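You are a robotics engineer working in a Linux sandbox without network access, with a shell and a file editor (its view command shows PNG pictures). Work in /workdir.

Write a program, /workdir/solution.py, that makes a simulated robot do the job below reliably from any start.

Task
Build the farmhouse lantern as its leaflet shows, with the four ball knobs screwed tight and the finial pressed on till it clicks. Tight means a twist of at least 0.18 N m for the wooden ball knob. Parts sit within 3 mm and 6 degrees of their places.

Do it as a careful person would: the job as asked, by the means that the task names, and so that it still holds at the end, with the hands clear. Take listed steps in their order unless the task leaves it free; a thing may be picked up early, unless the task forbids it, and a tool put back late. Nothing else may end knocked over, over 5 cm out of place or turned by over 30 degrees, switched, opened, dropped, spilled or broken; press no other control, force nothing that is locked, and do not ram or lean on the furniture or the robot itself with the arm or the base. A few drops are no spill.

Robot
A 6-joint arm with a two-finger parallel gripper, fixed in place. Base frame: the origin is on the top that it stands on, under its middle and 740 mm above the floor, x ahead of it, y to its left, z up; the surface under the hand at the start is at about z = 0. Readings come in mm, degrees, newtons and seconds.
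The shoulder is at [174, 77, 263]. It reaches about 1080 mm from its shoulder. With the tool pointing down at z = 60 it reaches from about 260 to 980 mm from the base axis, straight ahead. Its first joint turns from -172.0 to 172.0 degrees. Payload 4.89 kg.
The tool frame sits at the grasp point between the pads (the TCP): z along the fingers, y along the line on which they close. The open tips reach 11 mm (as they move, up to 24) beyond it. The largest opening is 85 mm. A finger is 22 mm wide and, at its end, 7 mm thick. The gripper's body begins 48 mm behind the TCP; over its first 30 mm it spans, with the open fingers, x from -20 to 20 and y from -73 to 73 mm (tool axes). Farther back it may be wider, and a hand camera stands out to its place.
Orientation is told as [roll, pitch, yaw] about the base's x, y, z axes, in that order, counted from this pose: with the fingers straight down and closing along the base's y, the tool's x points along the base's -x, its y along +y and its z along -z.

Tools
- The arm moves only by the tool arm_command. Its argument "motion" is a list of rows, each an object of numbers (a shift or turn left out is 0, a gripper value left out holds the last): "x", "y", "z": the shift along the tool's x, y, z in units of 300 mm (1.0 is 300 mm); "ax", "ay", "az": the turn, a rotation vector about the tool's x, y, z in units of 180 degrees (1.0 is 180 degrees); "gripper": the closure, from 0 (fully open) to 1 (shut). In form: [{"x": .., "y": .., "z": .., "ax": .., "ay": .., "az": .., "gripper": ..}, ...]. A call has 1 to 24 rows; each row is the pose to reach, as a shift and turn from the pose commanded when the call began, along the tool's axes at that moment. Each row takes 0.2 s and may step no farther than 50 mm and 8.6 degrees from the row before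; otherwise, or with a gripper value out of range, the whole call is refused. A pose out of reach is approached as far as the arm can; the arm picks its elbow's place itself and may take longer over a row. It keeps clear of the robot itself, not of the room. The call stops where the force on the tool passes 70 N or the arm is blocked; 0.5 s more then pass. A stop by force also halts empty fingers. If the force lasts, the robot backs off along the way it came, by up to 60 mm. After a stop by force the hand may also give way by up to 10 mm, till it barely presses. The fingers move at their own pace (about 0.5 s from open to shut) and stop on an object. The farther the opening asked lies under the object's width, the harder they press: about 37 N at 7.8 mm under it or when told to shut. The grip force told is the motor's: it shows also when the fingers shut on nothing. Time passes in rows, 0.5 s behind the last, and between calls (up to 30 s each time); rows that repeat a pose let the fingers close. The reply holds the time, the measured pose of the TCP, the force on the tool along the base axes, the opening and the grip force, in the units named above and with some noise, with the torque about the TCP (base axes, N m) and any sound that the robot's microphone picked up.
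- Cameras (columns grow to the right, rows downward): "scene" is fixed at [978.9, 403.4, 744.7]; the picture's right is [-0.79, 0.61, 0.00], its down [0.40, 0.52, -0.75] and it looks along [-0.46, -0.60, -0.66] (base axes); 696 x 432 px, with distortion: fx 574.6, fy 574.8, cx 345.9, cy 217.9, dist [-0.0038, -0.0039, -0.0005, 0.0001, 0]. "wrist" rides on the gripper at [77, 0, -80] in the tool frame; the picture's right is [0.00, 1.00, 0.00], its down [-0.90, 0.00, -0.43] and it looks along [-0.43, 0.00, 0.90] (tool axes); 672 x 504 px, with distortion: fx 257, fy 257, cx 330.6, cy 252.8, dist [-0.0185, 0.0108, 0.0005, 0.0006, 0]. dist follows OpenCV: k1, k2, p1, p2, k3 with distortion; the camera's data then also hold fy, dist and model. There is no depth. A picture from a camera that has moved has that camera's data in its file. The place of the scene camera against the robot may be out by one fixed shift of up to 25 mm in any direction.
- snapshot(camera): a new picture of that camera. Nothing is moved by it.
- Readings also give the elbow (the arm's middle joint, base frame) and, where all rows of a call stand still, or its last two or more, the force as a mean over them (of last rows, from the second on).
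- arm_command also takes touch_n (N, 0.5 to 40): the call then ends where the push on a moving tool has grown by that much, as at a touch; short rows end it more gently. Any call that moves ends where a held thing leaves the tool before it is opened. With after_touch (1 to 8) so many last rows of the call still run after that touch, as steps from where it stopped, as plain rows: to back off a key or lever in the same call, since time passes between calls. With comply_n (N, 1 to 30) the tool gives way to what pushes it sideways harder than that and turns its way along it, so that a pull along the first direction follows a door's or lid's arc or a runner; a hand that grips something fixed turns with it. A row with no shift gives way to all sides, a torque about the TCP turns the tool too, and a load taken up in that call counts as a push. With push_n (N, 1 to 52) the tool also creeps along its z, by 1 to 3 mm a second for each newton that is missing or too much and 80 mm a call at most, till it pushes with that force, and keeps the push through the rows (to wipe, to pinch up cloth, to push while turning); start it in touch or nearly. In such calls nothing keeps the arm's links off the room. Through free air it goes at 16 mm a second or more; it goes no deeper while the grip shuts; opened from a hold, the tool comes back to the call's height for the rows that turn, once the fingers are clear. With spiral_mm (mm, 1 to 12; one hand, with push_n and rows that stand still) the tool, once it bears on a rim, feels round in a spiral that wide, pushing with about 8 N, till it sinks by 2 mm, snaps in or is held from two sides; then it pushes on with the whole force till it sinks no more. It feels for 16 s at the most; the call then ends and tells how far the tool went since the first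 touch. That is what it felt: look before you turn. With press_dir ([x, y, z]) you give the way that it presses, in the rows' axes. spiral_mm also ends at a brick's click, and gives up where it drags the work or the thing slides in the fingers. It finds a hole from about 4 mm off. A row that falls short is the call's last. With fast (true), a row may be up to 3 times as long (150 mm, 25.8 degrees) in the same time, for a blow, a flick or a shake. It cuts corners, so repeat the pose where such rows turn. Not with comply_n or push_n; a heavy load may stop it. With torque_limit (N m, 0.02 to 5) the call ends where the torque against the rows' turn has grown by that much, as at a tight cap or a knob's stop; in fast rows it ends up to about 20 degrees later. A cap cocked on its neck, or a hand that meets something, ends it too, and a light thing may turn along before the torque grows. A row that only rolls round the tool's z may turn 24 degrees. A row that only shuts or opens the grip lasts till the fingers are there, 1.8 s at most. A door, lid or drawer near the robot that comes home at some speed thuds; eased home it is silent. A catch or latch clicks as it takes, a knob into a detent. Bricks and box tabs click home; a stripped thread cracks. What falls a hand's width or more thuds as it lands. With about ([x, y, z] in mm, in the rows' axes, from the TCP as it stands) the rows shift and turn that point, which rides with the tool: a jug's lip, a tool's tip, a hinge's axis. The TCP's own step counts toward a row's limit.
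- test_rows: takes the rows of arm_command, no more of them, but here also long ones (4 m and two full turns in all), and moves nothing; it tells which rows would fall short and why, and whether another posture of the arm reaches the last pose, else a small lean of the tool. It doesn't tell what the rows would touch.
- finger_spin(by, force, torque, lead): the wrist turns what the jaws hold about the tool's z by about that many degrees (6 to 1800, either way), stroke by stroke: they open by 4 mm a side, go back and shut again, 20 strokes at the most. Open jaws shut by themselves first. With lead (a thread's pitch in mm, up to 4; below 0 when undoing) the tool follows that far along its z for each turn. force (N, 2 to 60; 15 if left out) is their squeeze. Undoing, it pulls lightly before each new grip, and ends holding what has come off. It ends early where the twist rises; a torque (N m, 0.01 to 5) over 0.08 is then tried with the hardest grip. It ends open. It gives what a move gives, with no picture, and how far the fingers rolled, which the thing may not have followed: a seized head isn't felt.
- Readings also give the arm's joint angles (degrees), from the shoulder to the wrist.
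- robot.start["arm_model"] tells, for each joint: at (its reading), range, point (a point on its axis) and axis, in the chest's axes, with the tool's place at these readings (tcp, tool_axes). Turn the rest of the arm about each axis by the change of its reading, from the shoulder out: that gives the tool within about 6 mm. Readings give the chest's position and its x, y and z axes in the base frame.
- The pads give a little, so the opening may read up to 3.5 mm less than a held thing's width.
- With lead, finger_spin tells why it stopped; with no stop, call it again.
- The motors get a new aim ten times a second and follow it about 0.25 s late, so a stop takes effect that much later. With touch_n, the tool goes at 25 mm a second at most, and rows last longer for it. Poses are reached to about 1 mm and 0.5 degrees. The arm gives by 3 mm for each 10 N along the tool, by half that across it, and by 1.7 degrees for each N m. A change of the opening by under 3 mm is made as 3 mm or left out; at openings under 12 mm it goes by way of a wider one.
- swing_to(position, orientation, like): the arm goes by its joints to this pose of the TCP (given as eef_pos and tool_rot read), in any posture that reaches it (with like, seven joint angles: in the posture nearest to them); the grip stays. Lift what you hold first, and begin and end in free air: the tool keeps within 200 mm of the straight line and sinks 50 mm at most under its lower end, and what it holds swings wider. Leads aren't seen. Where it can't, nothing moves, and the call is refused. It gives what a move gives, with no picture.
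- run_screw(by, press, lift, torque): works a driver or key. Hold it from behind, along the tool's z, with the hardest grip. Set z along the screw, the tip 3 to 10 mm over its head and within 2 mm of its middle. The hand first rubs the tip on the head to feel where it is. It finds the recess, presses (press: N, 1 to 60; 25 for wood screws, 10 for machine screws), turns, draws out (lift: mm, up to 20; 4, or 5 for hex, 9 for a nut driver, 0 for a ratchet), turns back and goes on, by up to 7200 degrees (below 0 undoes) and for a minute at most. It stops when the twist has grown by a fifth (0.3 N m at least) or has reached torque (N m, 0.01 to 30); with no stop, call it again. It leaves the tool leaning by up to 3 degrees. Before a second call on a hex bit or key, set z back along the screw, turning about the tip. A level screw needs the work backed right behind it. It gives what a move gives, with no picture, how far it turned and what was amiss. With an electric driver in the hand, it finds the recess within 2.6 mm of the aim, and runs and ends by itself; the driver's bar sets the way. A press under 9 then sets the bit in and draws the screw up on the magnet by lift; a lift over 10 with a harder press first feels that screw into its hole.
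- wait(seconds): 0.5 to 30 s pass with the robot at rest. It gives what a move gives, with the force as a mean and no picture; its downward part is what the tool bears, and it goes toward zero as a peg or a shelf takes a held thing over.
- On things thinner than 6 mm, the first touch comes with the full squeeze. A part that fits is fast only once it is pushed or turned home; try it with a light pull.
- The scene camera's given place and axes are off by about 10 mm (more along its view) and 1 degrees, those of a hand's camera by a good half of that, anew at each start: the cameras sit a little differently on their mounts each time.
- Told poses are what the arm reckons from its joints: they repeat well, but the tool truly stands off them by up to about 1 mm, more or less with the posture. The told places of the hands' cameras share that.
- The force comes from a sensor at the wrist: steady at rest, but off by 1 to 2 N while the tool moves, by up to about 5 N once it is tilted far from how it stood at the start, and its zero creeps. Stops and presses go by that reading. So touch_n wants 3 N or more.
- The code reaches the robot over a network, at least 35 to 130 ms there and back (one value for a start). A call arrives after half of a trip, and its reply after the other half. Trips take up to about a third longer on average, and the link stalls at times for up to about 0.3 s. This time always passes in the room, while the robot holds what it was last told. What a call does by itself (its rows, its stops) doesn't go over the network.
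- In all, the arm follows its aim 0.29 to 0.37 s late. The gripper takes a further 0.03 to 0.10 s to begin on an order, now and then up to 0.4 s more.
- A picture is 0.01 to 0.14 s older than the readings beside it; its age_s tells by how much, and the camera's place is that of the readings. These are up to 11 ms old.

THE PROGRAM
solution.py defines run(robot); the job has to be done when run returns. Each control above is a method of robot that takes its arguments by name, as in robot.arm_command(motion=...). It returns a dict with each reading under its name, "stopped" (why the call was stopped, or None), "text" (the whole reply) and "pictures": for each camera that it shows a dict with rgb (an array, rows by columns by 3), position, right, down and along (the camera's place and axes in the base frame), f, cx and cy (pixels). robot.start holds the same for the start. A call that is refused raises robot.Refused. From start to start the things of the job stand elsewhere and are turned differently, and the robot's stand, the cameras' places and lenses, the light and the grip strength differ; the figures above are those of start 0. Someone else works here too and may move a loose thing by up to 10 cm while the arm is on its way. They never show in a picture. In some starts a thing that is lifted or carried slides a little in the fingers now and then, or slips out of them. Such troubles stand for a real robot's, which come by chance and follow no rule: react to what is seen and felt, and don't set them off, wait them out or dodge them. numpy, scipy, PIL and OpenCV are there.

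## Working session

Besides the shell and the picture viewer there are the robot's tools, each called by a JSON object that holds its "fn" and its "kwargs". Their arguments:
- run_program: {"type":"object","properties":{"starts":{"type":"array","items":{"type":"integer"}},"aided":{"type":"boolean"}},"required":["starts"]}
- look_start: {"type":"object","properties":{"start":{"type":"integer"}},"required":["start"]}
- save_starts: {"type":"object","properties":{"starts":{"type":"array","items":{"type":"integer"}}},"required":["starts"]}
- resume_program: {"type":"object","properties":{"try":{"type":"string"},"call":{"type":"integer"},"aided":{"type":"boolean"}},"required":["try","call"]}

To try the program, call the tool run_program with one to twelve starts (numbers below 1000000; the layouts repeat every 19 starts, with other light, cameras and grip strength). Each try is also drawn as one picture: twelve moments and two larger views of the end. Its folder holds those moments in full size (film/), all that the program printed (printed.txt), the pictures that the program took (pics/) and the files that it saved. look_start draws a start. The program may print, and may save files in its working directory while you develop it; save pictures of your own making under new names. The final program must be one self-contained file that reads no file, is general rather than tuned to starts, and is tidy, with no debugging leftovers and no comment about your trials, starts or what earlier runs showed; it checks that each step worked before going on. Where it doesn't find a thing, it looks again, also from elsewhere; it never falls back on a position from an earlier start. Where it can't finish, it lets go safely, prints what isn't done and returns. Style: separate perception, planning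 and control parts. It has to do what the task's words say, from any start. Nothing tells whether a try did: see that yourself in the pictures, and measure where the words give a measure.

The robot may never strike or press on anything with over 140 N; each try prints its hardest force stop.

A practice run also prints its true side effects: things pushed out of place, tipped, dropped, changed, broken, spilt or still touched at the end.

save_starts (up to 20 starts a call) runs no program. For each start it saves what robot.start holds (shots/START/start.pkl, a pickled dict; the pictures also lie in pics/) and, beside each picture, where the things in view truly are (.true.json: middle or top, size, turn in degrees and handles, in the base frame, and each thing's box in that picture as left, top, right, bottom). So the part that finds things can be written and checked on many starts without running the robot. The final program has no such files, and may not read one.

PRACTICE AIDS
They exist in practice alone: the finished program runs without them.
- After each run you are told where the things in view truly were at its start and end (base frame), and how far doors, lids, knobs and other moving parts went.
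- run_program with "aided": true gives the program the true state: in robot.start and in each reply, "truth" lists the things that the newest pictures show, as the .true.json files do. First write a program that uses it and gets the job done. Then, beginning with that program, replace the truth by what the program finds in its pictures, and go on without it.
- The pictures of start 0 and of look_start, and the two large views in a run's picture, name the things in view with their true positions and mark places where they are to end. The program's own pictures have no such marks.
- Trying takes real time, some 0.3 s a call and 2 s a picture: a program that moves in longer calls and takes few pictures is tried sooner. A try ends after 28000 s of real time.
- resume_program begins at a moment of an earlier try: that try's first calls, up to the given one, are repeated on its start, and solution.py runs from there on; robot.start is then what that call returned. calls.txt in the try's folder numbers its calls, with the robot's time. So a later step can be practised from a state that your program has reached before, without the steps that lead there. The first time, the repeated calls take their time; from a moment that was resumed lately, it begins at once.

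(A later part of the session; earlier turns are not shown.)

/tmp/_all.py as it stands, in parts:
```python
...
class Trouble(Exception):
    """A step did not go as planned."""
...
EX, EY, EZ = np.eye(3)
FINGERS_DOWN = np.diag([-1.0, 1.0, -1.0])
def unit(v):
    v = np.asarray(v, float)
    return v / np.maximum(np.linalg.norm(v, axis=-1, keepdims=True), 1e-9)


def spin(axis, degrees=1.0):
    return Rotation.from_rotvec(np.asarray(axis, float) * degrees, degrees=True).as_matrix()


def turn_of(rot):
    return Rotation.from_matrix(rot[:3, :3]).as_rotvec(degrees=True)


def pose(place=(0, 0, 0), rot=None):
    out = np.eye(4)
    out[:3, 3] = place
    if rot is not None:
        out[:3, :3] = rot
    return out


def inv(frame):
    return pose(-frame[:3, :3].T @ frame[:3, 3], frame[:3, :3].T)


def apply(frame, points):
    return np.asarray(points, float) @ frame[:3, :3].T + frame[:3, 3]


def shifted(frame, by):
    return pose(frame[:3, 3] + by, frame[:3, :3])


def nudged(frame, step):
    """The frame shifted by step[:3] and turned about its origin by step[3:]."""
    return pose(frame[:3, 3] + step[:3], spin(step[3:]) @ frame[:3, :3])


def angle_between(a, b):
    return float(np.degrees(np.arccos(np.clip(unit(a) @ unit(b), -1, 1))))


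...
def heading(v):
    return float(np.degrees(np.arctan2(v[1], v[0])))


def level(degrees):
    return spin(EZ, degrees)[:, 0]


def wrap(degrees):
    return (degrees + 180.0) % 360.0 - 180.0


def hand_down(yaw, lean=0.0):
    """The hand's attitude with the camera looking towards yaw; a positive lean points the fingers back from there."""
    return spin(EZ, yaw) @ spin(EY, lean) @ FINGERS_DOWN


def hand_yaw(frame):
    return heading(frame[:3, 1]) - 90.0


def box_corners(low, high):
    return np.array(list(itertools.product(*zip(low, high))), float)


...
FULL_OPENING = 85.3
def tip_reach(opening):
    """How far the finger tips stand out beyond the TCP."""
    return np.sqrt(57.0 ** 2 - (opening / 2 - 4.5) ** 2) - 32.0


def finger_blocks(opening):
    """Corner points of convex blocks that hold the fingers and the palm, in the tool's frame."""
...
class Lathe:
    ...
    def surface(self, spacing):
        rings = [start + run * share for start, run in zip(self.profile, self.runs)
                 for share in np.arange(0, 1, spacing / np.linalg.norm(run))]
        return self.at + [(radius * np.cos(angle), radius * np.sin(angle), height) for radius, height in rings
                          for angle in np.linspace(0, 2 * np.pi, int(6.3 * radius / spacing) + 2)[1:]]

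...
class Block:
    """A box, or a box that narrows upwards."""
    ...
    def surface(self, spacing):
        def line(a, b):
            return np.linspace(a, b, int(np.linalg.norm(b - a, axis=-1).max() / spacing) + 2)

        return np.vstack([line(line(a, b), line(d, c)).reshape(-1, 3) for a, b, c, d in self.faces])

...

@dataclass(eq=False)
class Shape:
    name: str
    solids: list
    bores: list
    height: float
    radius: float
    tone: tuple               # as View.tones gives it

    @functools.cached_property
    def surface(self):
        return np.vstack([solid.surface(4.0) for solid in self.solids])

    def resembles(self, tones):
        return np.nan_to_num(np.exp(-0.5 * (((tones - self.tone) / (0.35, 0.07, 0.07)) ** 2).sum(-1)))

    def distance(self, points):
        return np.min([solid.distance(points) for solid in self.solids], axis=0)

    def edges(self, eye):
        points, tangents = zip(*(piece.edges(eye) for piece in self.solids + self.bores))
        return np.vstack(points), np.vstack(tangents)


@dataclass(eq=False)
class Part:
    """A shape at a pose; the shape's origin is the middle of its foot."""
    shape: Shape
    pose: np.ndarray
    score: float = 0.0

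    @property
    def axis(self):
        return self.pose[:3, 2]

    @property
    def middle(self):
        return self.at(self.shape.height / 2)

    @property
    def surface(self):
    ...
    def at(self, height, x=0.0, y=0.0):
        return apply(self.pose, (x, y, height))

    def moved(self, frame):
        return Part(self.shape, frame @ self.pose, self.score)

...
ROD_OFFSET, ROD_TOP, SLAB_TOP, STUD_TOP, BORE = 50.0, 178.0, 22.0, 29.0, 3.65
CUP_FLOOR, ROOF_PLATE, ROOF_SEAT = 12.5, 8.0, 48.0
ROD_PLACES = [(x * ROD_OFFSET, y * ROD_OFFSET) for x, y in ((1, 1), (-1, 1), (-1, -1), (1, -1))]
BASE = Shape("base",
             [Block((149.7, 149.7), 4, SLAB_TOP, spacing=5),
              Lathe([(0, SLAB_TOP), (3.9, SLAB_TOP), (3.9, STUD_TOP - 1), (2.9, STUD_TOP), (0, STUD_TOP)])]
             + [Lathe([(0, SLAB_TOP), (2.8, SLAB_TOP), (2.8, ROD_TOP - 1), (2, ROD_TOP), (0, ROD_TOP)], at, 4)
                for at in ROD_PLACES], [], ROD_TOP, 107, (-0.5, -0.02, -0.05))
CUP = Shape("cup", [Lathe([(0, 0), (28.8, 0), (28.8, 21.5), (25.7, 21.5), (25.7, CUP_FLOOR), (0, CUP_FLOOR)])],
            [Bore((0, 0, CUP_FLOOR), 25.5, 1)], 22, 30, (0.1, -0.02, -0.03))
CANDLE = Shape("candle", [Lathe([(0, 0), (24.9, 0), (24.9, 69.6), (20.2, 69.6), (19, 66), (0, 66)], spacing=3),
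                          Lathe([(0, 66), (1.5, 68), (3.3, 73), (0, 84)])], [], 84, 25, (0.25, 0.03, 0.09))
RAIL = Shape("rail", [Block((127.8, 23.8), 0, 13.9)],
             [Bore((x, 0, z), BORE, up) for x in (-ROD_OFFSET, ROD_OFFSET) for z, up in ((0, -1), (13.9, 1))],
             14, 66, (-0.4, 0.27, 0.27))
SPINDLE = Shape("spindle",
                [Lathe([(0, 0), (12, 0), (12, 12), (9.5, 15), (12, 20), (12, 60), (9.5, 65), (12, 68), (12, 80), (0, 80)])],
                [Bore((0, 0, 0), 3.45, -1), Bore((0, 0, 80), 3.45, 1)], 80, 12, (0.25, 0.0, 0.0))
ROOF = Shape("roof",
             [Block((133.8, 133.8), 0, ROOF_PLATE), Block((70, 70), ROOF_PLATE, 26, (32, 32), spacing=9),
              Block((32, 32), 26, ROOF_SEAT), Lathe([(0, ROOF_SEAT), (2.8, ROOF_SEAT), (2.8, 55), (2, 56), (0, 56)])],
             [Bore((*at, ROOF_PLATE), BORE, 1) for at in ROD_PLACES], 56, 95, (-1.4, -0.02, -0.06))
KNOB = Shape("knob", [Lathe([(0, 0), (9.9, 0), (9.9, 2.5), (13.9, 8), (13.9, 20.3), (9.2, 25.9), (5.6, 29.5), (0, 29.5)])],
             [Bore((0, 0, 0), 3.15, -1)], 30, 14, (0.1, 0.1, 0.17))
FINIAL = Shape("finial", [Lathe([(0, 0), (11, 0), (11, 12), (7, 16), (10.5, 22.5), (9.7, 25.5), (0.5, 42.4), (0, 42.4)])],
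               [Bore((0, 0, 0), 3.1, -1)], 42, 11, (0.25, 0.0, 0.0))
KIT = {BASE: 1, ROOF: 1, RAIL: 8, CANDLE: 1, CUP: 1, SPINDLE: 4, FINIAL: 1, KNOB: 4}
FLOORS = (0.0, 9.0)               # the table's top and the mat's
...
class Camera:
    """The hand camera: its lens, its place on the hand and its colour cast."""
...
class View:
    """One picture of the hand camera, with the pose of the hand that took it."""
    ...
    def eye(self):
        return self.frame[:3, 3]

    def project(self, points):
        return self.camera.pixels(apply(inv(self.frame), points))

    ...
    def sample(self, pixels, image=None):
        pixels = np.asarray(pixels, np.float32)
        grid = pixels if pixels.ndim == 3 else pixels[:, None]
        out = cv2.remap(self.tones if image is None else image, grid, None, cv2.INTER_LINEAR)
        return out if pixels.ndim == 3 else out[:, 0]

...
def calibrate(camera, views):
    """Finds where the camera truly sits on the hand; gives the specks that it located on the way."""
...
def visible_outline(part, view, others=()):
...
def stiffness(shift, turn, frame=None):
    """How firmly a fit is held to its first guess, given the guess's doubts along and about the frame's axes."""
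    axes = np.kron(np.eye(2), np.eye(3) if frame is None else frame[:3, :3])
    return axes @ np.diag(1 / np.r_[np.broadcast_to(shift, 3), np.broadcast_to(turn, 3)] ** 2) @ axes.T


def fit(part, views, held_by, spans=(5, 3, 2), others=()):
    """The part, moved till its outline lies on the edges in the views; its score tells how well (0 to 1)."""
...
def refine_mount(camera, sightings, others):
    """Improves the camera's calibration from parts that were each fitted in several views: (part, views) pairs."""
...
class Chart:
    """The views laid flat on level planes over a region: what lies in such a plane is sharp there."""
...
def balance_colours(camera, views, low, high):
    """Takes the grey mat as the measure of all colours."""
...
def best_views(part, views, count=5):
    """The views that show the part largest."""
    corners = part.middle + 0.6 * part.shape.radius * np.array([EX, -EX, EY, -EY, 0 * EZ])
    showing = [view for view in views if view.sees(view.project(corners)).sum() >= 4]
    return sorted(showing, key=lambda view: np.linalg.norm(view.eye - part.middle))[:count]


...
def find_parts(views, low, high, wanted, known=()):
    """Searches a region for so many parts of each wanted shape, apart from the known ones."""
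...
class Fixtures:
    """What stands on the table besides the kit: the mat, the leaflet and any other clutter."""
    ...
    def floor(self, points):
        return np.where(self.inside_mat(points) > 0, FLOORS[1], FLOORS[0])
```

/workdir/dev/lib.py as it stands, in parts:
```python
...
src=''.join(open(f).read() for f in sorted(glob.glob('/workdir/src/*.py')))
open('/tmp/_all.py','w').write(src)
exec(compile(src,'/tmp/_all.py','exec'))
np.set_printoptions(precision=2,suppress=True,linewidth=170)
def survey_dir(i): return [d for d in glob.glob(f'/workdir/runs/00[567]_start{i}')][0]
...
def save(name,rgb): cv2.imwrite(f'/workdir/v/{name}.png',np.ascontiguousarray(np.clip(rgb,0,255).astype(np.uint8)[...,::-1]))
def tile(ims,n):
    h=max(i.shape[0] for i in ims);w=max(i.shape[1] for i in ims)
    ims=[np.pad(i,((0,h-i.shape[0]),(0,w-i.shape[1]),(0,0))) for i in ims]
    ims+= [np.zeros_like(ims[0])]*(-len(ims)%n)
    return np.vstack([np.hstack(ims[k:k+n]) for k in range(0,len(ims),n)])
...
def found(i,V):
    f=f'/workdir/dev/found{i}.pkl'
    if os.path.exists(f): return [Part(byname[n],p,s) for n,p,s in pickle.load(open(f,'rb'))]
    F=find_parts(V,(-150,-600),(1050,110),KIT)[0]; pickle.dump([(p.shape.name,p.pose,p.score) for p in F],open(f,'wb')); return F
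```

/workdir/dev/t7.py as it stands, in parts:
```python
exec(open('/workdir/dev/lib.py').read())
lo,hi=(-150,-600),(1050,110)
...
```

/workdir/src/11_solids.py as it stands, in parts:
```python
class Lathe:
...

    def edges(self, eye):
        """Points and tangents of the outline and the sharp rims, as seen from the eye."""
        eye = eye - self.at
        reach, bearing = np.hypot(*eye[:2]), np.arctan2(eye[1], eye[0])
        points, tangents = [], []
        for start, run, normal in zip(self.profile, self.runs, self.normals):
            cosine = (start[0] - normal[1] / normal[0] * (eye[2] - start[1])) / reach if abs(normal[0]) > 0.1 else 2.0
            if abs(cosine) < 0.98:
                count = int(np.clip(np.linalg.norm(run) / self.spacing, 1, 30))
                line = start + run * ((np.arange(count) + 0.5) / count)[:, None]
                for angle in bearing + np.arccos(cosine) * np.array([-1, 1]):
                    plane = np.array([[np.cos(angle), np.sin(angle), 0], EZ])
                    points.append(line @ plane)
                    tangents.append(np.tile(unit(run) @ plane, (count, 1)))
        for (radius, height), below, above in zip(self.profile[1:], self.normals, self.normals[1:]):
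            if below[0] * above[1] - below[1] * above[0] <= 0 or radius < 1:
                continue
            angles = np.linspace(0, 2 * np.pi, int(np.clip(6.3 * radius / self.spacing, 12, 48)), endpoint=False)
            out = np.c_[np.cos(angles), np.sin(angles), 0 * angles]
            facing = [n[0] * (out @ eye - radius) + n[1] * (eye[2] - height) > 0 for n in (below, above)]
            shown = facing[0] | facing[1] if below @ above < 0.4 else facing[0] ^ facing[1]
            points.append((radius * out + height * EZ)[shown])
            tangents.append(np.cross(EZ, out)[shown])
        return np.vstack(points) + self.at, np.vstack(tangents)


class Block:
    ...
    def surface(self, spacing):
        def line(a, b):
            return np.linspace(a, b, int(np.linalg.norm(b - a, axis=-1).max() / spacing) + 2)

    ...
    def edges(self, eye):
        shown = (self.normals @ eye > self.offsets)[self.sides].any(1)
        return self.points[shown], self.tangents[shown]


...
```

```bash
cd /workdir; python - <<'E'
s=open('src/00_head.py').read()
s=s.replace("return Rotation.from_rotvec(np.asarray(axis, float) * degrees, degrees=True).as_matrix()","return cv2.Rodrigues(np.radians(np.asarray(axis, float) * degrees))[0]")
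open('src/00_head.py','w').write(s)
s=open('src/10_shapes.py').read()
s=s.rstrip()+'''


@functools.lru_cache(maxsize=None)
def hand_hulls(opening):
    """The whole hand as convex hulls: their corners, and the planes of each."""
    body = [(39 * np.cos(angle), 39 * np.sin(angle), z) for angle in np.radians(range(0, 360, 30)) for z in (-95, -170)]
    blocks = finger_blocks(opening) + [np.array(body), box_corners((-57, -19, -131), (-30, 19, -82)),
                                       np.vstack([box_corners((63, -23, -121), (100, 23, -82)),
                                                  box_corners((30, -23, -135), (38, 23, -120))])]
    return np.vstack(blocks), [np.unique(ConvexHull(block).equations.round(4), axis=0) for block in blocks]
'''
open('src/10_shapes.py','w').write(s)
s=open('src/12_kit.py').read()
s+='''

@dataclass
class Grip:
    """How a standing part is taken from above."""
    width: float
    tips: float               # height of the finger tips over its foot
    turns: range              # the hand's possible turns about its axis


GRIPS = {CUP: Grip(57.6, 6, range(0, 360, 15)), CANDLE: Grip(50, 44, range(0, 360, 15)),
         RAIL: Grip(24, 3, range(0, 360, 180)), SPINDLE: Grip(24, 63, range(0, 360, 15)),
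         ROOF: Grip(32, 29, range(0, 360, 90)), KNOB: Grip(28, 10, range(0, 360, 15)),
         FINIAL: Grip(22, 4, range(0, 360, 15))}


@dataclass
class Step:
    """One part of the lantern, with its seat in the base's frame."""
    shape: Shape
    seat: np.ndarray
    entry: float              # height of its foot where it meets what guides it
    view_from: tuple          # where it is held, from there and in the hand's axes, to look at both


def leaflet_steps():
    def rails(height, turn):
        return [Step(RAIL, pose(rot=spin(EZ, turn)) @ pose((0, side * ROD_OFFSET, height)), ROD_TOP, (0, 28, -22))
                for side in (1, -1)]

    spindles = SLAB_TOP + 2 * RAIL.height
    upper = spindles + SPINDLE.height
    roof = upper + 2 * RAIL.height
    return [Step(CUP, pose((0, 0, SLAB_TOP)), STUD_TOP, (0, 0, -75)),
            Step(CANDLE, pose((0, 0, SLAB_TOP + CUP_FLOOR)), SLAB_TOP + CUP.height, (0, 0, -55)),
            *rails(SLAB_TOP, 0), *rails(SLAB_TOP + RAIL.height, 90),
            *(Step(SPINDLE, pose((*place, spindles)), ROD_TOP, (0, 0, -45)) for place in ROD_PLACES),
            *rails(upper, 90), *rails(upper + RAIL.height, 0),
            Step(ROOF, pose((0, 0, roof)), ROD_TOP, (-40, 0, -22)),
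            *(Step(KNOB, pose((*place, roof + ROOF_PLATE)), ROD_TOP, (0, 0, -32)) for place in ROD_PLACES),
            Step(FINIAL, pose((0, 0, roof + ROOF_SEAT)), roof + ROOF.height, (0, 0, -28))]
'''
open('src/12_kit.py','w').write(s)
E
cat > src/30_room.py <<'E'


# ======================================================================================================================
# Planning
# ======================================================================================================================

class Chain:
    """The arm's joints, as the robot describes them."""
    REAR_LIMIT = -70.0        # the room behind the robot is unseen, so its joints stay ahead of this x

    def __init__(self, start):
        model, chest = start["arm_model"], pose(start["chest position"], np.array(start["chest axes"]).T)
        self.used = np.flatnonzero(np.any(model["axis"], axis=1))
        self.rest, self.limits = np.array(model["at"])[self.used], np.array(model["range"])[self.used]
        self.points = apply(chest, np.array(model["point"])[self.used])
        self.axes = unit(np.array(model["axis"])[self.used] @ chest[:3, :3].T)
        self.tool = chest @ pose(model["tcp"], Rotation.from_matrix(np.array(model["tool_axes"]).T).as_matrix())

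    def forward(self, joints):
        """The tool's pose, and a point on and the direction of each joint's axis."""
        frame, points, axes = np.eye(4), [], []
        for point, axis, angle in zip(self.points, self.axes, joints - self.rest):
            points.append(apply(frame, point))
            axes.append(frame[:3, :3] @ axis)
            rot = spin(axis, angle)
            frame = frame @ pose(point - rot @ point, rot)
        return frame @ self.tool, np.array(points), np.array(axes)

    def bearing(self, tool):
        return heading(tool[:3, 3] - self.points[0])

    def solve(self, target):
        """Joint angles for a pose in the posture of the start, or None."""
        joints, swing = self.rest.copy(), wrap(self.bearing(target) - self.bearing(self.tool))
        joints[0] += swing
        joints[-1] += swing - wrap(hand_yaw(target) - hand_yaw(self.tool))
        for _ in range(25):
            tool, points, axes = self.forward(joints)
            error = np.r_[target[:3, 3] - tool[:3, 3], 5 * turn_of(target @ inv(tool))]
            if np.linalg.norm(error) < 1:
                joints[-1] = wrap(joints[-1])
                inside = ((joints > self.limits[:, 0] + 8) & (joints < self.limits[:, 1] - 8)).all()
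                return joints if inside and points[2:, 0].min() > self.REAR_LIMIT and abs(joints[4]) > 20 else None
            slopes = np.c_[np.radians(np.cross(axes, tool[:3, 3] - points)), 5 * axes].T
            step = np.linalg.solve(slopes.T @ slopes + 0.05 * np.eye(len(joints)), slopes.T @ error)
            joints += step * min(1, 25 / abs(step).max())
        return None

    def links(self, joints):
        """Points along the forearm and the wrist."""
        tool, points, _ = self.forward(joints)
        corners = [*points[2:5], points[5] - 100 * tool[:3, 2], points[5]]
        return np.vstack([np.linspace(a, b, 9 if k == 0 else 4) for k, (a, b) in enumerate(zip(corners, corners[1:]))])


class Room:
    """What is known of the table: the fixtures, the lantern so far and the loose parts."""
    STAND = Block((310, 442), 0, 72).surface(8.0)
    LINK_RADIUS, FAR = 50.0, 25.0

    def __init__(self, chain, fixtures, parts):
        self.chain, self.fixtures = chain, fixtures
        self.base = next(part for part in parts if part.shape is BASE)
        self.loose = [part for part in parts if part.shape is not BASE]
        self.built = []

    def seat(self, step):
        return Part(step.shape, self.base.pose @ step.seat)

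    @property
    def lantern(self):
        return [self.base] + [self.seat(step) for step in self.built]

    @property
    def parts(self):
        return self.lantern + self.loose

    def near(self, place, reach, without=None):
        return [part for part in self.parts
                if part is not without and np.linalg.norm((part.middle - place)[:2]) < reach + part.shape.radius]

    def obstacles(self, place, reach=420.0, without=None):
        points = np.vstack([self.STAND, self.fixtures.points] + [part.surface for part in self.near(place, reach, without)])
        return points[np.linalg.norm(points[:, :2] - place[:2], axis=1) < reach]

    def hand_gap(self, tool, opening, obstacles):
        """The least distance of the hand from the obstacles and the table; FAR at the most."""
        corners, hulls = hand_hulls(round(opening))
        local = apply(inv(tool), obstacles)
        local = local[((local > corners.min(0) - self.FAR) & (local < corners.max(0) + self.FAR)).all(1)]
        gaps = [(local @ planes[:, :3].T + planes[:, 3]).max(1).min() for planes in hulls] if len(local) else []
        corners = apply(tool, corners)
        return min(self.FAR, corners[:, 2].min() - FLOORS[0] + 2, corners[:, 0].min() - self.STAND[:, 0].min() + 40, *gaps)

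    def reachable(self, tool, obstacles):
        """Whether the arm can hold this pose with its links clear of everything."""
        joints = self.chain.solve(tool)
        if joints is None:
            return False
        links = self.chain.links(joints)
        high = obstacles[obstacles[:, 2] > links[:, 2].min() - self.LINK_RADIUS][::3]
        return bool(links[:, 2].min() > self.LINK_RADIUS + 20
                    and (np.linalg.norm(high[:, None] - links, axis=2) > self.LINK_RADIUS).all())

    def way_gap(self, tool, opening, obstacles, floor=-np.inf):
        """The hand's least gap at a pose and on its way there; it stops early once that is under floor."""
        gap = self.FAR
        above = backed(tool, APPROACH)
        for stage in ([backed(tool, back) for back in (0, 20, 45)] + [shifted(above, up * EZ) for up in (0, 45, 90)]):
            gap = min(gap, self.hand_gap(stage, opening, obstacles))
            if gap < floor:
                break
        return gap

    def route(self, start, goal, opening, held=None):
        """Key poses from one pose to another: up, round the robot above all that is on the way, and down."""
        first, last = self.chain.solve(start), self.chain.solve(goal)
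        turn = wrap(hand_yaw(goal) - hand_yaw(start))
        if last is None:
            raise Trouble("a pose is out of reach")
        if first is not None:
            by_joints = (last - first)[0] - (last - first)[-1]
            turn = by_joints + wrap(turn - by_joints)
        hub = self.chain.points[0] * (1, 1, 0)
        reaches = [np.linalg.norm((end[:3, 3] - hub)[:2]) for end in (start, goal)]
        leans = [turn_of(hand_down(hand_yaw(end)).T @ end[:3, :3]) for end in (start, goal)]
        swing = wrap(self.chain.bearing(goal) - self.chain.bearing(start))
        count = int(max(np.linalg.norm((goal - start)[:2, 3]) / 38, (abs(turn) + np.linalg.norm(leans[1] - leans[0])) / 7.5)) + 1
        arc = [pose(hub + np.interp(share, (0, 1), reaches) * level(self.chain.bearing(start) + share * swing),
                    hand_down(hand_yaw(start) + share * turn) @ spin(leans[0] + share * (leans[1] - leans[0])))
               for share in np.linspace(0, 1, count + 1)]
        load = np.vstack([hand_hulls(round(opening))[0]] + ([held.surface[::5]] if held else []))
        height = max(start[2, 3], goal[2, 3])
        obstacles = self.obstacles((start + goal)[:3, 3] / 2, np.linalg.norm((goal - start)[:2, 3]) / 2 + 320)[::2]
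        obstacles = obstacles[obstacles[:, 2] > FLOORS[1]]
        for frame in arc[::2] + arc[-1:]:
            for points in (apply(frame, load[load[:, 2] > -60]), apply(frame, load[load[:, 2] <= -60])):
                under = ((obstacles[:, :2] > points[:, :2].min(0) - 20) & (obstacles[:, :2] < points[:, :2].max(0) + 20)).all(1)
                height = max(height, obstacles[under, 2].max(initial=FLOORS[1]) + 20 - points[:, 2].min())
        return [shifted(frame, height * EZ) for frame in arc] + [goal]
E
cat > src/31_plans.py <<'E'


APPROACH = 70.0               # the last stretch to a part runs this far along the fingers
LEAST_GAP = 2.5


def backed(tool, distance):
    return shifted(tool, -distance * tool[:3, 2])


@dataclass
class Grasp:
    """A hold on a part, and where the part is to be set down if it has to be turned or freed first."""
    hand: np.ndarray          # in the part's frame
    width: float
    opening: float
    merit: float = -np.inf
    landing: np.ndarray = None


def right_way_up(part):
    """Rails and spindles are alike at both ends."""
    if part.shape in (RAIL, SPINDLE) and part.axis[2] < 0:
        return Part(part.shape, part.pose @ pose((0, 0, part.shape.height), spin(EX, 180)), part.score)
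    return part


def tilt(part):
    return angle_between(part.axis, EZ)


def best_grasp(room, part, grasps, yaw):
    """Of grasps with their bonuses, the one with the best mix of room, bonus and a short turn from yaw."""
    obstacles, best = room.obstacles(part.middle, without=part), None
    for grasp in grasps:
        grasp.merit -= abs(wrap(hand_yaw(part.pose @ grasp.hand) - yaw)) / 90
    for grasp in sorted(grasps, key=lambda option: -option.merit):
        tool = part.pose @ grasp.hand
        needed = max(LEAST_GAP, best.merit - grasp.merit if best else 0)
        if needed < 10:
            gap = room.way_gap(tool, grasp.opening, obstacles, needed)
            gap = min(gap, room.hand_gap(tool, grasp.width, obstacles), 10)
            if gap > needed and room.reachable(tool, obstacles) and room.reachable(backed(tool, APPROACH), obstacles):
                grasp.merit += gap
                best = grasp
    return best


def top_grasps(part):
    """Holds from above, along the part's axis."""
    grip = GRIPS[part.shape]
    return [Grasp(pose((0, 0, grip.tips + higher + tip_reach(grip.width)), hand_down(turn)), grip.width,
                  grip.width + spare, spare / 4 - 2 * higher)
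            for turn in grip.turns for spare in (18, 10) for higher in (0, 3)]


def seating(room, step, held, yaw):
    """The hand's pose with the held part on its seat, and how far short of it the hand has to let go."""
    grip, seat = GRIPS[step.shape], room.seat(step)
    obstacles, best = room.obstacles(seat.middle), (-np.inf, None, None)
    tools = [seat.pose @ pose(rot=spin(EZ, turn)) @ inv(held.pose) for turn in grip.turns]
    for tool in sorted(tools, key=lambda option: abs(wrap(hand_yaw(option) - yaw))):
        for short in np.arange(0, step.entry - step.seat[2, 3] - 20, 3.0) if step.shape is RAIL else (0,):
            gap = room.hand_gap(shifted(tool, short * seat.axis), grip.width + 8, obstacles)
            if gap > 3:
                merit = min(gap, 10 if short == 0 else 3) - short / 3 - abs(wrap(hand_yaw(tool) - yaw)) / 90
                if (merit > best[0] and room.reachable(shifted(tool, short * seat.axis), obstacles)
                        and room.reachable(shifted(tool, 190 * seat.axis), obstacles)):
                    best = (merit, tool, short)
                break
    if best[1] is None:
        raise Trouble(f"the hand has no room to set the {step.shape.name} on")
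    return best[1:]


def look_pose(room, place, yaws, height):
    """The first pose with one of the yaws that looks down on a place from that height or the least above it."""
    obstacles = room.obstacles(place)
    for up in np.arange(height, 330, 25):
        for yaw in yaws:
            tool = pose((*place[:2], place[2] + up), hand_down(yaw))
            if room.hand_gap(tool, FULL_OPENING, obstacles) > 15 and room.reachable(tool, obstacles):
                return tool
    return None
E
cat > src/40_arm.py <<'E'


# ======================================================================================================================
# Control
# ======================================================================================================================

class Arm:
    """Moves the hand, and keeps track of the pose that the robot was last told."""

    def __init__(self, robot):
        self.robot = robot
        self.note(robot.start)
        self.aim = self.tool
        self.camera = Camera(robot.start["pictures"]["wrist"], self.tool)

    def note(self, reply):
        self.reply, self.opening = reply, reply["opening"]
        self.tool = pose(reply["eef_pos"], Rotation.from_euler("xyz", reply["tool_rot"], degrees=True).as_matrix() @ FINGERS_DOWN)

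    @property
    def yaw(self):
        return hand_yaw(self.tool)

    def rows(self, poses, opening=None, **options):
        """Sends one call; gives the reason if it was stopped."""
        rows = [dict(zip(("x", "y", "z", "ax", "ay", "az"), np.r_[step[:3, 3] / 300, turn_of(step) / 180].tolist()))
                for step in inv(self.aim) @ np.array(poses)]
        if opening is not None:
            rows[0]["gripper"] = float(np.clip((FULL_OPENING - opening) / 86, 0, 1)) if opening else 1.0
        way = np.linalg.norm((poses[-1] - self.aim)[:3, 3])
        self.note(self.robot.arm_command(motion=rows, **options))
        self.aim = poses[-1]
        error = np.r_[(self.tool - self.aim)[:3, 3], turn_of(self.tool @ inv(self.aim))]
        trace("rows", len(rows), opening, options, self.tool[:3, 3], "err", error, "F", self.reply["force"], "op", self.opening, self.reply["stopped"], extras(self.reply))  #D
        if self.reply["stopped"] or "push_n" in options or abs(error).max() > 3:
            self.aim = self.tool
        elif way > 1.5:
            self.aim = nudged(self.aim, error * np.repeat((0.25 if way < 100 else 0.6, 0.5), 3))
        return self.reply["stopped"]

    def through(self, *keys, pace=45.0, opening=None, **options):
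        """Goes in straight lines through the key poses; gives the reason if it was stopped."""
        poses = [self.aim]
        for key in keys:
            step = np.r_[(key - poses[-1])[:3, 3], turn_of(key @ inv(poses[-1]))]
            count = int(np.ceil(max(np.linalg.norm(step[:3]) / pace, np.linalg.norm(step[3:]) / 7.6) - 1e-3))
            poses += [nudged(poses[-1], step * share) for share in np.linspace(0, 1, count + 1)[1:]]
        poses = poses[1:] + [keys[-1]] * (1 if options else 2)
        for first in range(0, len(poses), 22):
            stopped = self.rows(poses[first:first + 22], opening if first == 0 else None, **options)
            if stopped:
                return stopped
        return None

    def set_opening(self, opening):
        """Opens or shuts the fingers; 0 shuts them hard."""
        self.rows([self.aim] * 2, opening)

    def look(self):
        picture = self.robot.snapshot(camera="wrist")["pictures"]["wrist"]
        return View(self.camera, picture, self.tool[:3, 3], self.opening)

    def finger_spin(self, **options):
        self.note(self.robot.finger_spin(**options))
        self.aim = self.tool
        trace("spin", options, self.tool[:3, 3], self.yaw, "F", self.reply["force"], "M", self.reply["moment"], "op", self.opening, self.reply["stopped"], extras(self.reply))  #D
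        return self.reply["text"]
E
cat > src/50_job.py <<'E'


# ======================================================================================================================
# The job
# ======================================================================================================================

TABLE_LOW, TABLE_HIGH = (-150, -600), (1050, 110)
SURVEY = [((600, -100, 290), 0, 0), ((830, -100, 270), 0, 0), ((800, -330, 270), 0, 0), ((800, -350, 270), -70, 0),
          ((600, -370, 290), -90, 0), ((400, -370, 290), -90, 0), ((190, -400, 290), -110, 0), ((130, -400, 290), -170, 0),
          ((300, -280, 290), -180, 0), ((500, -200, 290), -180, 0), ((500, -200, 290), -90, 25), ((500, -250, 290), 0, -20),
          ((400, -130, 290), 70, 0), ((680, -130, 290), 90, 0)]


class Builder:
    def __init__(self, robot):
        self.arm, self.chain = Arm(robot), Chain(robot.start)
        self.room = None
        self.held = None          # the part in the hand, in the tool's frame

    def survey(self):
        arm, views = self.arm, []
        arm.through(shifted(arm.tool, max(300 - arm.tool[2, 3], 0) * EZ))
        for place, yaw, lean in SURVEY:
            if arm.through(pose(place, hand_down(yaw, lean))):
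                raise Trouble("the arm met something while looking round")
            views.append(arm.look())
        specks = calibrate(arm.camera, views)
        balance_colours(arm.camera, views, TABLE_LOW, TABLE_HIGH)
        parts = find_parts(views, TABLE_LOW, TABLE_HIGH, KIT)[0]
        for _ in range(3):
            refine_mount(arm.camera, [(part, best_views(part, views, 8)) for part in parts if part.score > 0.6], parts)
            parts = [fit(part, best_views(part, views, 8), stiffness(3, 3), (3, 2), parts) for part in parts]
        fixtures = Fixtures(Chart(views, TABLE_LOW, TABLE_HIGH), specks, [part for part in parts if part.shape in (BASE, ROOF)])
        self.room = Room(self.chain, fixtures, [right_way_up(part) for part in parts])
        trace("survey", *[show(part) for part in self.room.parts], sep="\n")  #D

    def travel(self, goal, opening=None):
        arm = self.arm
        stopped = arm.through(*self.room.route(arm.aim, goal, max(arm.opening, opening or 0), self.held), opening=opening)
        if stopped:
            raise Trouble(f"the arm was stopped on its way: {stopped}")

    def choose(self, shape):
        options = []
        for part in self.room.loose:
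            if part.shape is shape and tilt(part) < 20:
                grasp = best_grasp(self.room, part, top_grasps(part), self.arm.yaw)
                if grasp:
                    options.append((grasp.merit - np.linalg.norm(part.middle - self.room.base.middle) / 100, part, grasp))
        if not options:
            raise Trouble(f"no {shape.name} can be taken")
        return max(options, key=lambda option: option[0])[1:]

    def take(self, part, grasp):
        arm, room = self.arm, self.room
        self.travel(backed(part.pose @ grasp.hand, APPROACH), grasp.opening)
        view = arm.look()
        seen = fit(part, [view], stiffness((4, 4, 0.7), (1, 1, 4)), (10, 5, 3, 2), room.near(part.middle, 150, part))
        trace("pregrasp", show(part), "->", show(seen))  #D
        sketch(view, [seen])  #D
        part.pose = seen.pose
        tool = part.pose @ grasp.hand
        arm.through(backed(tool, 35))
        if arm.through(tool, pace=10, touch_n=5):
            raise Trouble(f"the fingers met something on the way to the {part.shape.name}")
        arm.set_opening(0)
        if not -5 < arm.opening - grasp.width < 3:
            raise Trouble(f"the {part.shape.name} was missed")
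        room.loose.remove(part)
        self.held = Part(part.shape, inv(grasp.hand))
        self.held.pose[[0, 2], 3] = (inv(arm.tool) @ part.pose)[[0, 2], 3]

    def sight(self, step):
        """Sees the held part and the lantern in one picture."""
        arm, room = self.arm, self.room
        view = arm.look()
        held = fit(self.held.moved(view.tool), [view], stiffness((3, 1, 1.5), (0.7, 3, 0.7), view.tool), (14, 7, 4, 2, 2))
        base = fit(room.base, [view], stiffness((3, 3, 1.5), (0.5, 0.5, 2)), (8, 4, 2, 2), room.lantern[1:] + [held])
        now = held.moved(inv(view.tool))
        trace("sight held %.2f" % held.score, now.pose[:3, 3], (now.pose - self.held.pose)[:3, 3], turn_of(now.pose @ inv(self.held.pose)), "base %.2f" % base.score, (base.at(178) - room.base.at(178)), turn_of(base.pose @ inv(room.base.pose)))  #D
        sketch(view, [held, base], room.lantern[1:] + [held], True)  #D
        self.held, room.base = now, base

    def set_on(self, step):
        arm, room = self.arm, self.room
        tool, short = seating(room, step, self.held, arm.yaw)
        rise = step.entry - step.seat[2, 3]
        self.travel(shifted(tool, rise * room.base.axis) @ pose(step.view_from))
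        self.sight(step)
        for attempt in range(4):
            tool, short = seating(room, step, self.held, arm.yaw)
            up = room.base.axis
            arm.through(shifted(tool, (rise + 14) * up), shifted(tool, (rise + 4) * up))
            trace("offset above", (inv(room.seat(step).pose) @ arm.tool @ self.held.pose)[:3, 3], short)  #D
            arm.through(shifted(tool, (short - 1.5) * up), pace=5, touch_n=5)
            left = (arm.tool - tool)[:3, 3] @ up
            trace("left", left, "rise", rise, (inv(room.seat(step).pose) @ arm.tool @ self.held.pose)[:3, 3])  #D
            if left < short + 2.5 or step.shape in (KNOB, FINIAL):
                break
            arm.through(shifted(tool, (rise + 10) * up), shifted(tool, rise * up) @ pose(step.view_from))
            self.sight(step)
        else:
            raise Trouble(f"the {step.shape.name} does not go on")
        if step.shape is KNOB:
            for _ in range(4):
                arm.finger_spin(by=1440, force=15, torque=0.25, lead=1.0)
                trace("left", (arm.tool - tool)[:3, 3] @ up)  #D
                sketch(arm.look(), [room.seat(step)], (), True)  #D
                if "twist" in arm.reply["text"]:
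                    break
        arm.set_opening(GRIPS[step.shape].width + 10)
        self.held = None
        arm.through(backed(arm.aim, 70))
        view = arm.look()
        seen = fit(room.seat(step), [view], stiffness((1, 1, 4), 2, room.base.pose), (8, 4, 2, 2), room.lantern)
        trace("placed %.2f" % seen.score, (inv(room.seat(step).pose) @ seen.pose)[:3, 3], angle_between(seen.axis, room.base.axis))  #D
        sketch(view, [seen], room.lantern)  #D
        room.built.append(step)

    def build(self):
        self.survey()
        for step in leaflet_steps():
            trace("=====", step.shape.name, step.seat[:3, 3])  #D
            self.take(*self.choose(step.shape))
            self.set_on(step)


def run(robot):
    try:
        Builder(robot).build()
    except Trouble as trouble:
        print(trouble)
E
cat > dev/debug.py <<'E'


# ---- development only ----
import pickle, time, traceback
np.set_printoptions(precision=2, suppress=True, linewidth=220)
_D = dict(log=None, calls=[], sk=[], t0=time.time())
def trace(*a, **k):
    if _D['log'] is None: _D['log'] = open(_D.get('dir', '.') + '/log.txt', 'w')
    print('[%d]' % len(_D['calls']), *[round(x, 2) if isinstance(x, float) else x for x in a], **k, file=_D['log']); _D['log'].flush()
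def extras(r):
    return [x for x in r['text'].split('\n') if x.split(':')[0] not in ('clock', 'eef_pos', 'tool_rot', 'force', 'moment', 'opening', 'finger_force', 'joint angles', 'elbow', 'chest position', 'chest axes', "joints allow a turn about the tool's z of", 'mean force')] or ''
def show(p):
    return '%s %s tilt %.1f hd %.1f sc %.2f' % (p.shape.name, p.middle.round(1), angle_between(p.axis, EZ), heading(p.axis) if p.axis[2] < .8 else heading(p.pose[:, 0]), p.score)
def sketch(view, parts, others=(), close=False):
    im = cv2.resize(view.rgb, None, fx=2, fy=2, interpolation=cv2.INTER_CUBIC)
    for p, c in zip(parts, [(0, 255, 0), (255, 0, 255), (255, 255, 0)] * 9):
        P = visible_outline(p, view, [o for o in others if o is not p])[0]
        for x, y in (view.project(P) if len(P) else ()): cv2.circle(im, (int((2 * x + .5) * 8), int((2 * y + .5) * 8)), 6, c, -1, shift=3)
    cv2.imwrite(_D.get('dir', '.') + '/sk%03d.jpg' % len(_D['calls']), im[..., ::-1], [1, 85])
class _Rec:
    def __init__(s, robot): s.robot, s.start, s.Refused = robot, robot.start, robot.Refused
    def __getattr__(s, name):
        def call(**k):
            r = getattr(s.robot, name)(**k); c = dict(r)
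            c['pictures'] = {n: {**p, 'rgb': cv2.imencode('.png', p['rgb'])[1]} for n, p in r.get('pictures', {}).items()}
            _D['calls'].append((name, k, c)); return r
        return call
_run = run
def run(robot):
    try: _run(_Rec(robot))
    except Exception: trace(traceback.format_exc()); print(traceback.format_exc()[-600:])
    trace('END real', time.time() - _D['t0'], 'cpu', time.process_time())
    if 'dir' not in _D: pickle.dump((robot.start, _D['calls']), open('calls.pkl', 'wb'))
E
cat > dev/build.py <<'E'
import glob,sys,re
src=''.join(open(f).read() for f in sorted(glob.glob('/workdir/src/*.py')))
if 'final' in sys.argv: src=''.join(l for l in src.splitlines(True) if not l.rstrip().endswith('#D'))
else: src+=open('/workdir/dev/debug.py').read()+''.join(open(f).read() for f in sys.argv[1:])
compile(src,'solution.py','exec'); open('/workdir/solution.py','w').write(src); print(len(src.splitlines()),'lines')
E
python - <<'E'
s=open('/workdir/dev/lib.py').read()
s=s.replace("open('/tmp/_all.py','w')","src+=open('/workdir/dev/debug.py').read()\nopen('/tmp/_all.py','w')").replace("np.set_printoptions(precision=2","_D['dir']='/tmp/replay';os.makedirs('/tmp/replay',exist_ok=True)\nnp.set_printoptions(precision=2")
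open('/workdir/dev/lib.py','w').write(s)
E
cat > dev/t8.py <<'E'
exec(open('/workdir/dev/lib.py').read())
lo,hi=TABLE_LOW,TABLE_HIGH
for i in map(int,sys.argv[1:]):
    cam,V,sp=survey(i); balance_colours(cam,V,lo,hi); F=found(i,V)
    st=pickle.load(open(f'/workdir/shots/{i}/start.pkl','rb'))
    room=Room(Chain(st),Fixtures(Chart(V,lo,hi),sp,[p for p in F if p.shape in (BASE,ROOF)]),[right_way_up(p) for p in F])
    out=[];t=time.time();yaw=0
    for step in leaflet_steps():
        opts=[(best_grasp(room,p,top_grasps(p),yaw),p) for p in room.loose if p.shape is step.shape and tilt(p)<20]
        bad=sum(g is None for g,p in opts); opts=[o for o in opts if o[0]]
        if opts:
            g,p=max(opts,key=lambda o:o[0].merit-np.linalg.norm(o[1].middle-room.base.middle)/100); room.loose.remove(p); m='%.0f'%g.merit; hand=g.hand
            room.route(pose((500,-200,300),hand_down(0)),backed(p.pose@hand,70),40)
        else: m='--'; hand=top_grasps(room.seat(step))[0].hand
        try: tool,short=seating(room,step,Part(step.shape,inv(hand)),yaw); m+='/%d'%short; yaw=hand_yaw(tool)
        except Trouble: m+='/X'
        out.append(step.shape.name[:2]+m+'!'*bad); room.built.append(step)
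    print(i,'%.0fs'%(time.time()-t),*out)
E
export OMP_NUM_THREADS=1 OPENBLAS_NUM_THREADS=1; python dev/t8.py 4 11
```

```text
Traceback (most recent call last):
  File "/workdir/dev/t8.py", line 9, in <module>
    opts=[(best_grasp(room,p,top_grasps(p),yaw),p) for p in room.loose if p.shape is step.shape and tilt(p)<20]
           ~~~~~~~~~~^^^^^^^^^^^^^^^^^^^^^^^^^^
  File "/tmp/_all.py", line 1042, in best_grasp
    obstacles, best = room.obstacles(part.middle, without=part), None
                      ~~~~~~~~~~~~~~^^^^^^^^^^^^^^^^^^^^^^^^^^^
  File "/tmp/_all.py", line 951, in obstacles
    points = np.vstack([self.STAND, self.fixtures.points] + [part.surface for part in self.near(place, reach, without)])
                                                             ^^^^^^^^^^^^
  File "/tmp/_all.py", line 285, in surface
    return apply(self.pose, self.shape.surface)
                            ^^^^^^^^^^^^^^^^^^
  File "/tmp/_all.py", line 255, in surface
    return np.vstack([solid.surface(4.0) for solid in self.solids])
                      ~~~~~~~~~~~~~^^^^^
  File "/tmp/_all.py", line 223, in surface
    return np.vstack([line(line(a, b), line(d, c)).reshape(-1, 3) for a, b, c, d in self.faces])
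                      ~~~~^^^^^^^^^^^^^^^^^^^^^^^^
  File "/tmp/_all.py", line 221, in line
    return np.linspace(a, b, int(np.linalg.norm(b - a, axis=-1).max() / spacing) + 2)
                                                ~~^~~
ValueError: operands could not be broadcast together with shapes (10,3) (19,3) 
```

```bash
cd /workdir; python - <<'E'
s=open('src/11_solids.py').read()
a=s.index("        def line(a, b):");b=s.index("    def edges(self, eye):\n        shown")
s=s[:a]+'''        def count(a, b):
            return int(np.linalg.norm(b - a) / spacing) + 2

        return np.vstack([np.linspace(*np.linspace((a, d), (b, c), count(a, b), axis=1), count(a, d)).reshape(-1, 3)
                          for a, b, c, d in self.faces])

'''+s[b:]
open('src/11_solids.py','w').write(s)
E
export OMP_NUM_THREADS=1 OPENBLAS_NUM_THREADS=1; python dev/t8.py 0 1 2 3 4 5 6 7 8 >/tmp/a.txt & python dev/t8.py 9 10 11 12 13 14 15 16 17 18 > /tmp/b.txt; wait; cat /tmp/a.txt /tmp/b.txt
```

```text
0 6s cu11/0 ca14/0 ra9/84!!! ra8/84!!! ra8/69!!! ra9/69!!! sp14/0 sp14/0 sp14/0 sp14/0 ra-1/0!!! ra--/0!!! ra--/0!!! ra--/0!!! ro14/0 kn14/0 kn14/X kn14/0 kn14/0 fi--/0
1 8s cu12/0 ca14/0 ra9/84!!! ra9/84!!! ra9/69!!! ra8/69!!! sp14/0 sp14/0 sp14/0 sp14/0 ra8/0!!! ra--/0!!! ra--/0!!! ra--/0!!! ro14/0 kn14/0 kn14/0 kn14/0 kn3/0 fi--/0
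2 7s cu12/0 ca14/0 ra9/84!!! ra9/84!!! ra9/69!!! ra8/69!! sp14/0 sp14/0 sp14/0 sp14/0 ra7/0!! ra7/0!! ra--/0!! ra--/0!! ro14/0 kn14/0 kn14/0 kn14/0 kn13/0 fi--/0
3 7s cu12/0 ca14/0 ra9/84!! ra9/84!! ra9/69!! ra9/69!! sp14/0 sp14/0 sp14/0 sp14/0 ra9/0!! ra9/0!! ra--/0!! ra--/0!! ro14/0 kn14/0 kn14/0 kn13/0 kn12/0 fi--/0
4 6s cu12/0 ca14/0 ra9/84! ra9/84! ra9/69! ra9/69! sp14/0 sp14/0 sp14/0 sp14/0 ra8/0! ra8/0! ra8/0! ra--/0! ro14/0 kn14/0 kn14/0 kn14/0 kn10/0 fi--/0
5 8s cu11/0 ca14/0 ra9/84!!! ra8/84!!! ra8/69!!! ra8/69!!! sp14/0 sp14/0 sp14/0 sp14/0 ra7/0!! ra8/0!! ra--/0!! ra--/0!! ro--/0! kn12/0 kn12/0 kn12/0 kn11/0 fi--/0
6 5s cu12/0 ca14/0 ra9/84! ra9/84! ra8/69! ra9/69! sp14/0 sp14/0 sp14/0 sp14/0 ra8/0! ra8/0! ra8/0! ra7/0 ro14/0 kn14/0 kn14/0 kn14/0 kn14/0 fi--/0
7 7s cu12/0 ca14/0 ra12/84!! ra9/84!! ra8/69!! ra7/69!! sp14/0 sp14/X sp14/0 sp14/0 ra7/0!! ra6/0!! ra--/0!! ra--/0!! ro14/0 kn14/0 kn14/X kn14/0 kn14/0 fi--/0
8 7s cu12/0 ca14/0 ra9/84!!! ra9/84!!! ra9/69!!! ra9/69!!! sp14/0 sp14/X sp14/0 sp14/0 ra8/0!! ra8/0!! ra--/0!! ra--/0!! ro14/0 kn14/0 kn14/X kn12/0 kn13/0 fi--/0
9 7s cu11/0 ca14/0 ra9/84!! ra9/84!! ra8/69!! ra7/69!! sp14/0 sp14/0 sp14/0 sp14/0 ra7/0!! ra7/0!! ra--/0!! ra--/0!! ro--/0! kn14/0 kn14/0 kn14/0 kn12/0 fi--/0
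10 6s cu12/0 ca14/0 ra10/84!! ra10/84!! ra10/69!! ra8/69!! sp14/0 sp14/0 sp14/0 sp14/0 ra9/0!! ra8/0!! ra--/0!! ra--/0!! ro14/0 kn14/0 kn14/0 kn13/0 kn--/0 fi--/0
11 7s cu11/0 ca14/0 ra9/84!! ra9/84!! ra8/69!! ra8/69!! sp14/0 sp14/0 sp14/0 sp--/0 ra8/0!! ra9/0!! ra--/0!! ra--/0!! ro14/0 kn14/0 kn13/0 kn10/0 kn--/0 fi--/0
12 7s cu12/0 ca14/0 ra9/84!!! ra9/84!!! ra9/69!!! ra8/69!!! sp14/0 sp14/X sp14/0 sp14/0 ra9/X!! ra9/0!! ra--/X!! ra--/0!! ro14/0 kn14/X kn13/X kn--/0 kn--/0 fi--/X
13 7s cu12/0 ca14/0 ra9/84!! ra9/84!! ra9/69!! ra8/69!! sp14/0 sp14/0 sp14/0 sp14/0 ra8/0!! ra8/0!! ra--/0!! ra--/0!! ro14/0 kn14/0 kn14/0 kn13/0 kn14/0 fi--/0
14 13s cu12/0 ca14/0 ra9/84!! ra8/84!! ra7/69!! ra8/69!! sp14/0! sp14/0! sp14/0! sp--/0! ra8/0!! ra8/0!! ra--/0!! ra--/0!! ro--/0! kn14/0 kn14/0 kn13/0 kn9/0 fi--/0
15 8s cu11/0 ca14/0 ra8/84!!! ra8/84!!! ra7/69!!! ra4/66!!! sp14/X sp14/0 sp14/0 sp14/0 ra9/0!! ra--/0!! ra--/X!! ra--/0!! ro14/0 kn13/X kn13/X kn10/0 kn--/0 fi--/0
16 5s cu12/0 ca14/0 ra9/84!! ra9/84!! ra9/69!! ra8/69!! sp14/0 sp14/0 sp14/0 sp14/0 ra7/0!! ra--/0!! ra--/0!! ra--/0!! ro14/0 kn14/0 kn14/0 kn14/0 kn--/0 fi--/0
17 8s cu13/0 ca14/0 ra11/84! ra11/84! ra11/69! ra10/69! sp14/0 sp14/0 sp14/0 sp14/0 ra10/0! ra10/0! ra9/0! ra--/0! ro14/0 kn14/0! kn14/0! kn14/0! kn--/0! fi--/0
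18 7s cu12/0 ca14/0 ra9/84!! ra9/84!! ra9/69!! ra8/69!! sp14/0 sp14/0 sp14/0 sp14/0 ra8/0!! ra7/0!! ra--/0!! ra--/0!! ro14/0 kn14/0 kn14/0 kn14/0 kn2/0 fi--/0
```

```bash
cd /workdir; python - <<'E'
exec(open('/workdir/dev/lib.py').read())
st=pickle.load(open(f'/workdir/shots/0/start.pkl','rb'))
ch=Chain(st); ch.REAR_LIMIT=-999; ch.limits=ch.limits*0+[-999,999]
for p in [(250,-160,30),(250,-160,100),(250,-160,300),(250,-215,100),(274,-122,100),(250,-100,30),(380,-50,220),(380,-50,300),(360,-30,300),(-46,-379,60),(-46,-379,300),(-13,-360,130),(100,-300,100),(100,-300,300),(930,-170,30),(930,-377,30),(930,-377,200),(858,-440,250)]:
    q=ch.solve(pose(p,hand_down(-60)))
    print(p,q,None if q is None else ch.forward(q)[1][2:4].round(0).tolist())
print(Chain(st).limits)
E
```

```text
(250, -160, 30) [-72.74  20.13 165.32 185.45  90.   -12.74] [[110.0, -138.0, 662.0], [99.0, -102.0, 272.0]]
(250, -160, 100) [-72.78 -12.74 161.64 148.89  90.   -12.77] [[39.0, 92.0, 678.0], [99.0, -102.0, 342.0]]
(250, -160, 300) [-72.76 -41.37 137.24  95.87  90.   -12.75] [[-17.0, 270.0, 582.0], [99.0, -102.0, 542.0]]
(250, -215, 100) [-76.38  -4.4  156.05 151.64  90.   -16.37] [[59.0, 33.0, 687.0], [103.0, -148.0, 342.0]]
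(274, -122, 100) [-62.67 -13.3  161.93 148.63  90.    -2.66] [[21.0, 90.0, 677.0], [115.0, -91.0, 342.0]]
(250, -100, 30) [-66.37  25.62 171.61 197.23  90.    -6.36] [[140.0, -166.0, 646.0], [94.0, -59.0, 272.0]]
(380, -50, 220) [-33.3  -19.4  140.43 121.03  90.    26.71] [[-54.0, 83.0, 664.0], [227.0, -101.0, 462.0]]
(380, -50, 300) [-33.3  -25.56 131.02 105.47  90.    26.71] [[-89.0, 106.0, 647.0], [226.0, -101.0, 542.0]]
(360, -30, 300) [-32.06 -30.02 133.16 103.15  90.01  27.95] [[-116.0, 119.0, 631.0], [207.0, -84.0, 542.0]]
(-46, -379, 60) [-125.54   17.72  141.28  159.01   90.    -65.54] [[-10.0, -109.0, 668.0], [-91.0, -224.0, 302.0]]
(-46, -379, 300) [-125.54  -13.36  123.45  110.09   90.    -65.54] [[123.0, 76.0, 677.0], [-91.0, -224.0, 542.0]]
(-13, -360, 130) [-122.87    1.35  142.38  143.73   90.    -62.86] [[60.0, -12.0, 688.0], [-65.0, -207.0, 372.0]]
(100, -300, 100) [-108.7    -1.75  153.71  151.96   90.    -48.69] [[71.0, 10.0, 688.0], [12.0, -165.0, 342.0]]
(100, -300, 300) [-108.67  -29.79  133.05  103.28   90.01  -48.66] [[134.0, 198.0, 632.0], [12.0, -164.0, 542.0]]
(930, -170, 30) [-19.75  71.89  36.43 108.33  90.    40.26] [[443.0, -130.0, 395.0], [793.0, -256.0, 272.0]]
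(930, -377, 30) None None
(930, -377, 200) None None
(858, -440, 250) None None
[[-170.  170.]
 [ -95.  112.]
 [   2.  164.]
 [ -66.  273.]
 [-170.  170.]
 [-175.  175.]]
```

```bash
cd /workdir; python - <<'E'
exec(open('/workdir/dev/lib.py').read())
ims=[]
for i in (0,3,7,11,12,14):
    cam,V,sp=survey(i)
    x,y=np.meshgrid(np.arange(-450,100,2.),np.arange(100,-850,-2.))
    P=np.dstack([x,y,0*x]);v=V[7]
    im=v.sample(v.project(P),v.rgb).copy()
    for gx in range(-400,100,100): im[::4,int((gx+450)/2)]=(255,0,0)
    for gy in range(-800,100,100): im[int((100-gy)/2),::4]=(255,0,0)
    ims.append(im)
save('a',tile(ims,6))
E
```

```text
(no output)
```

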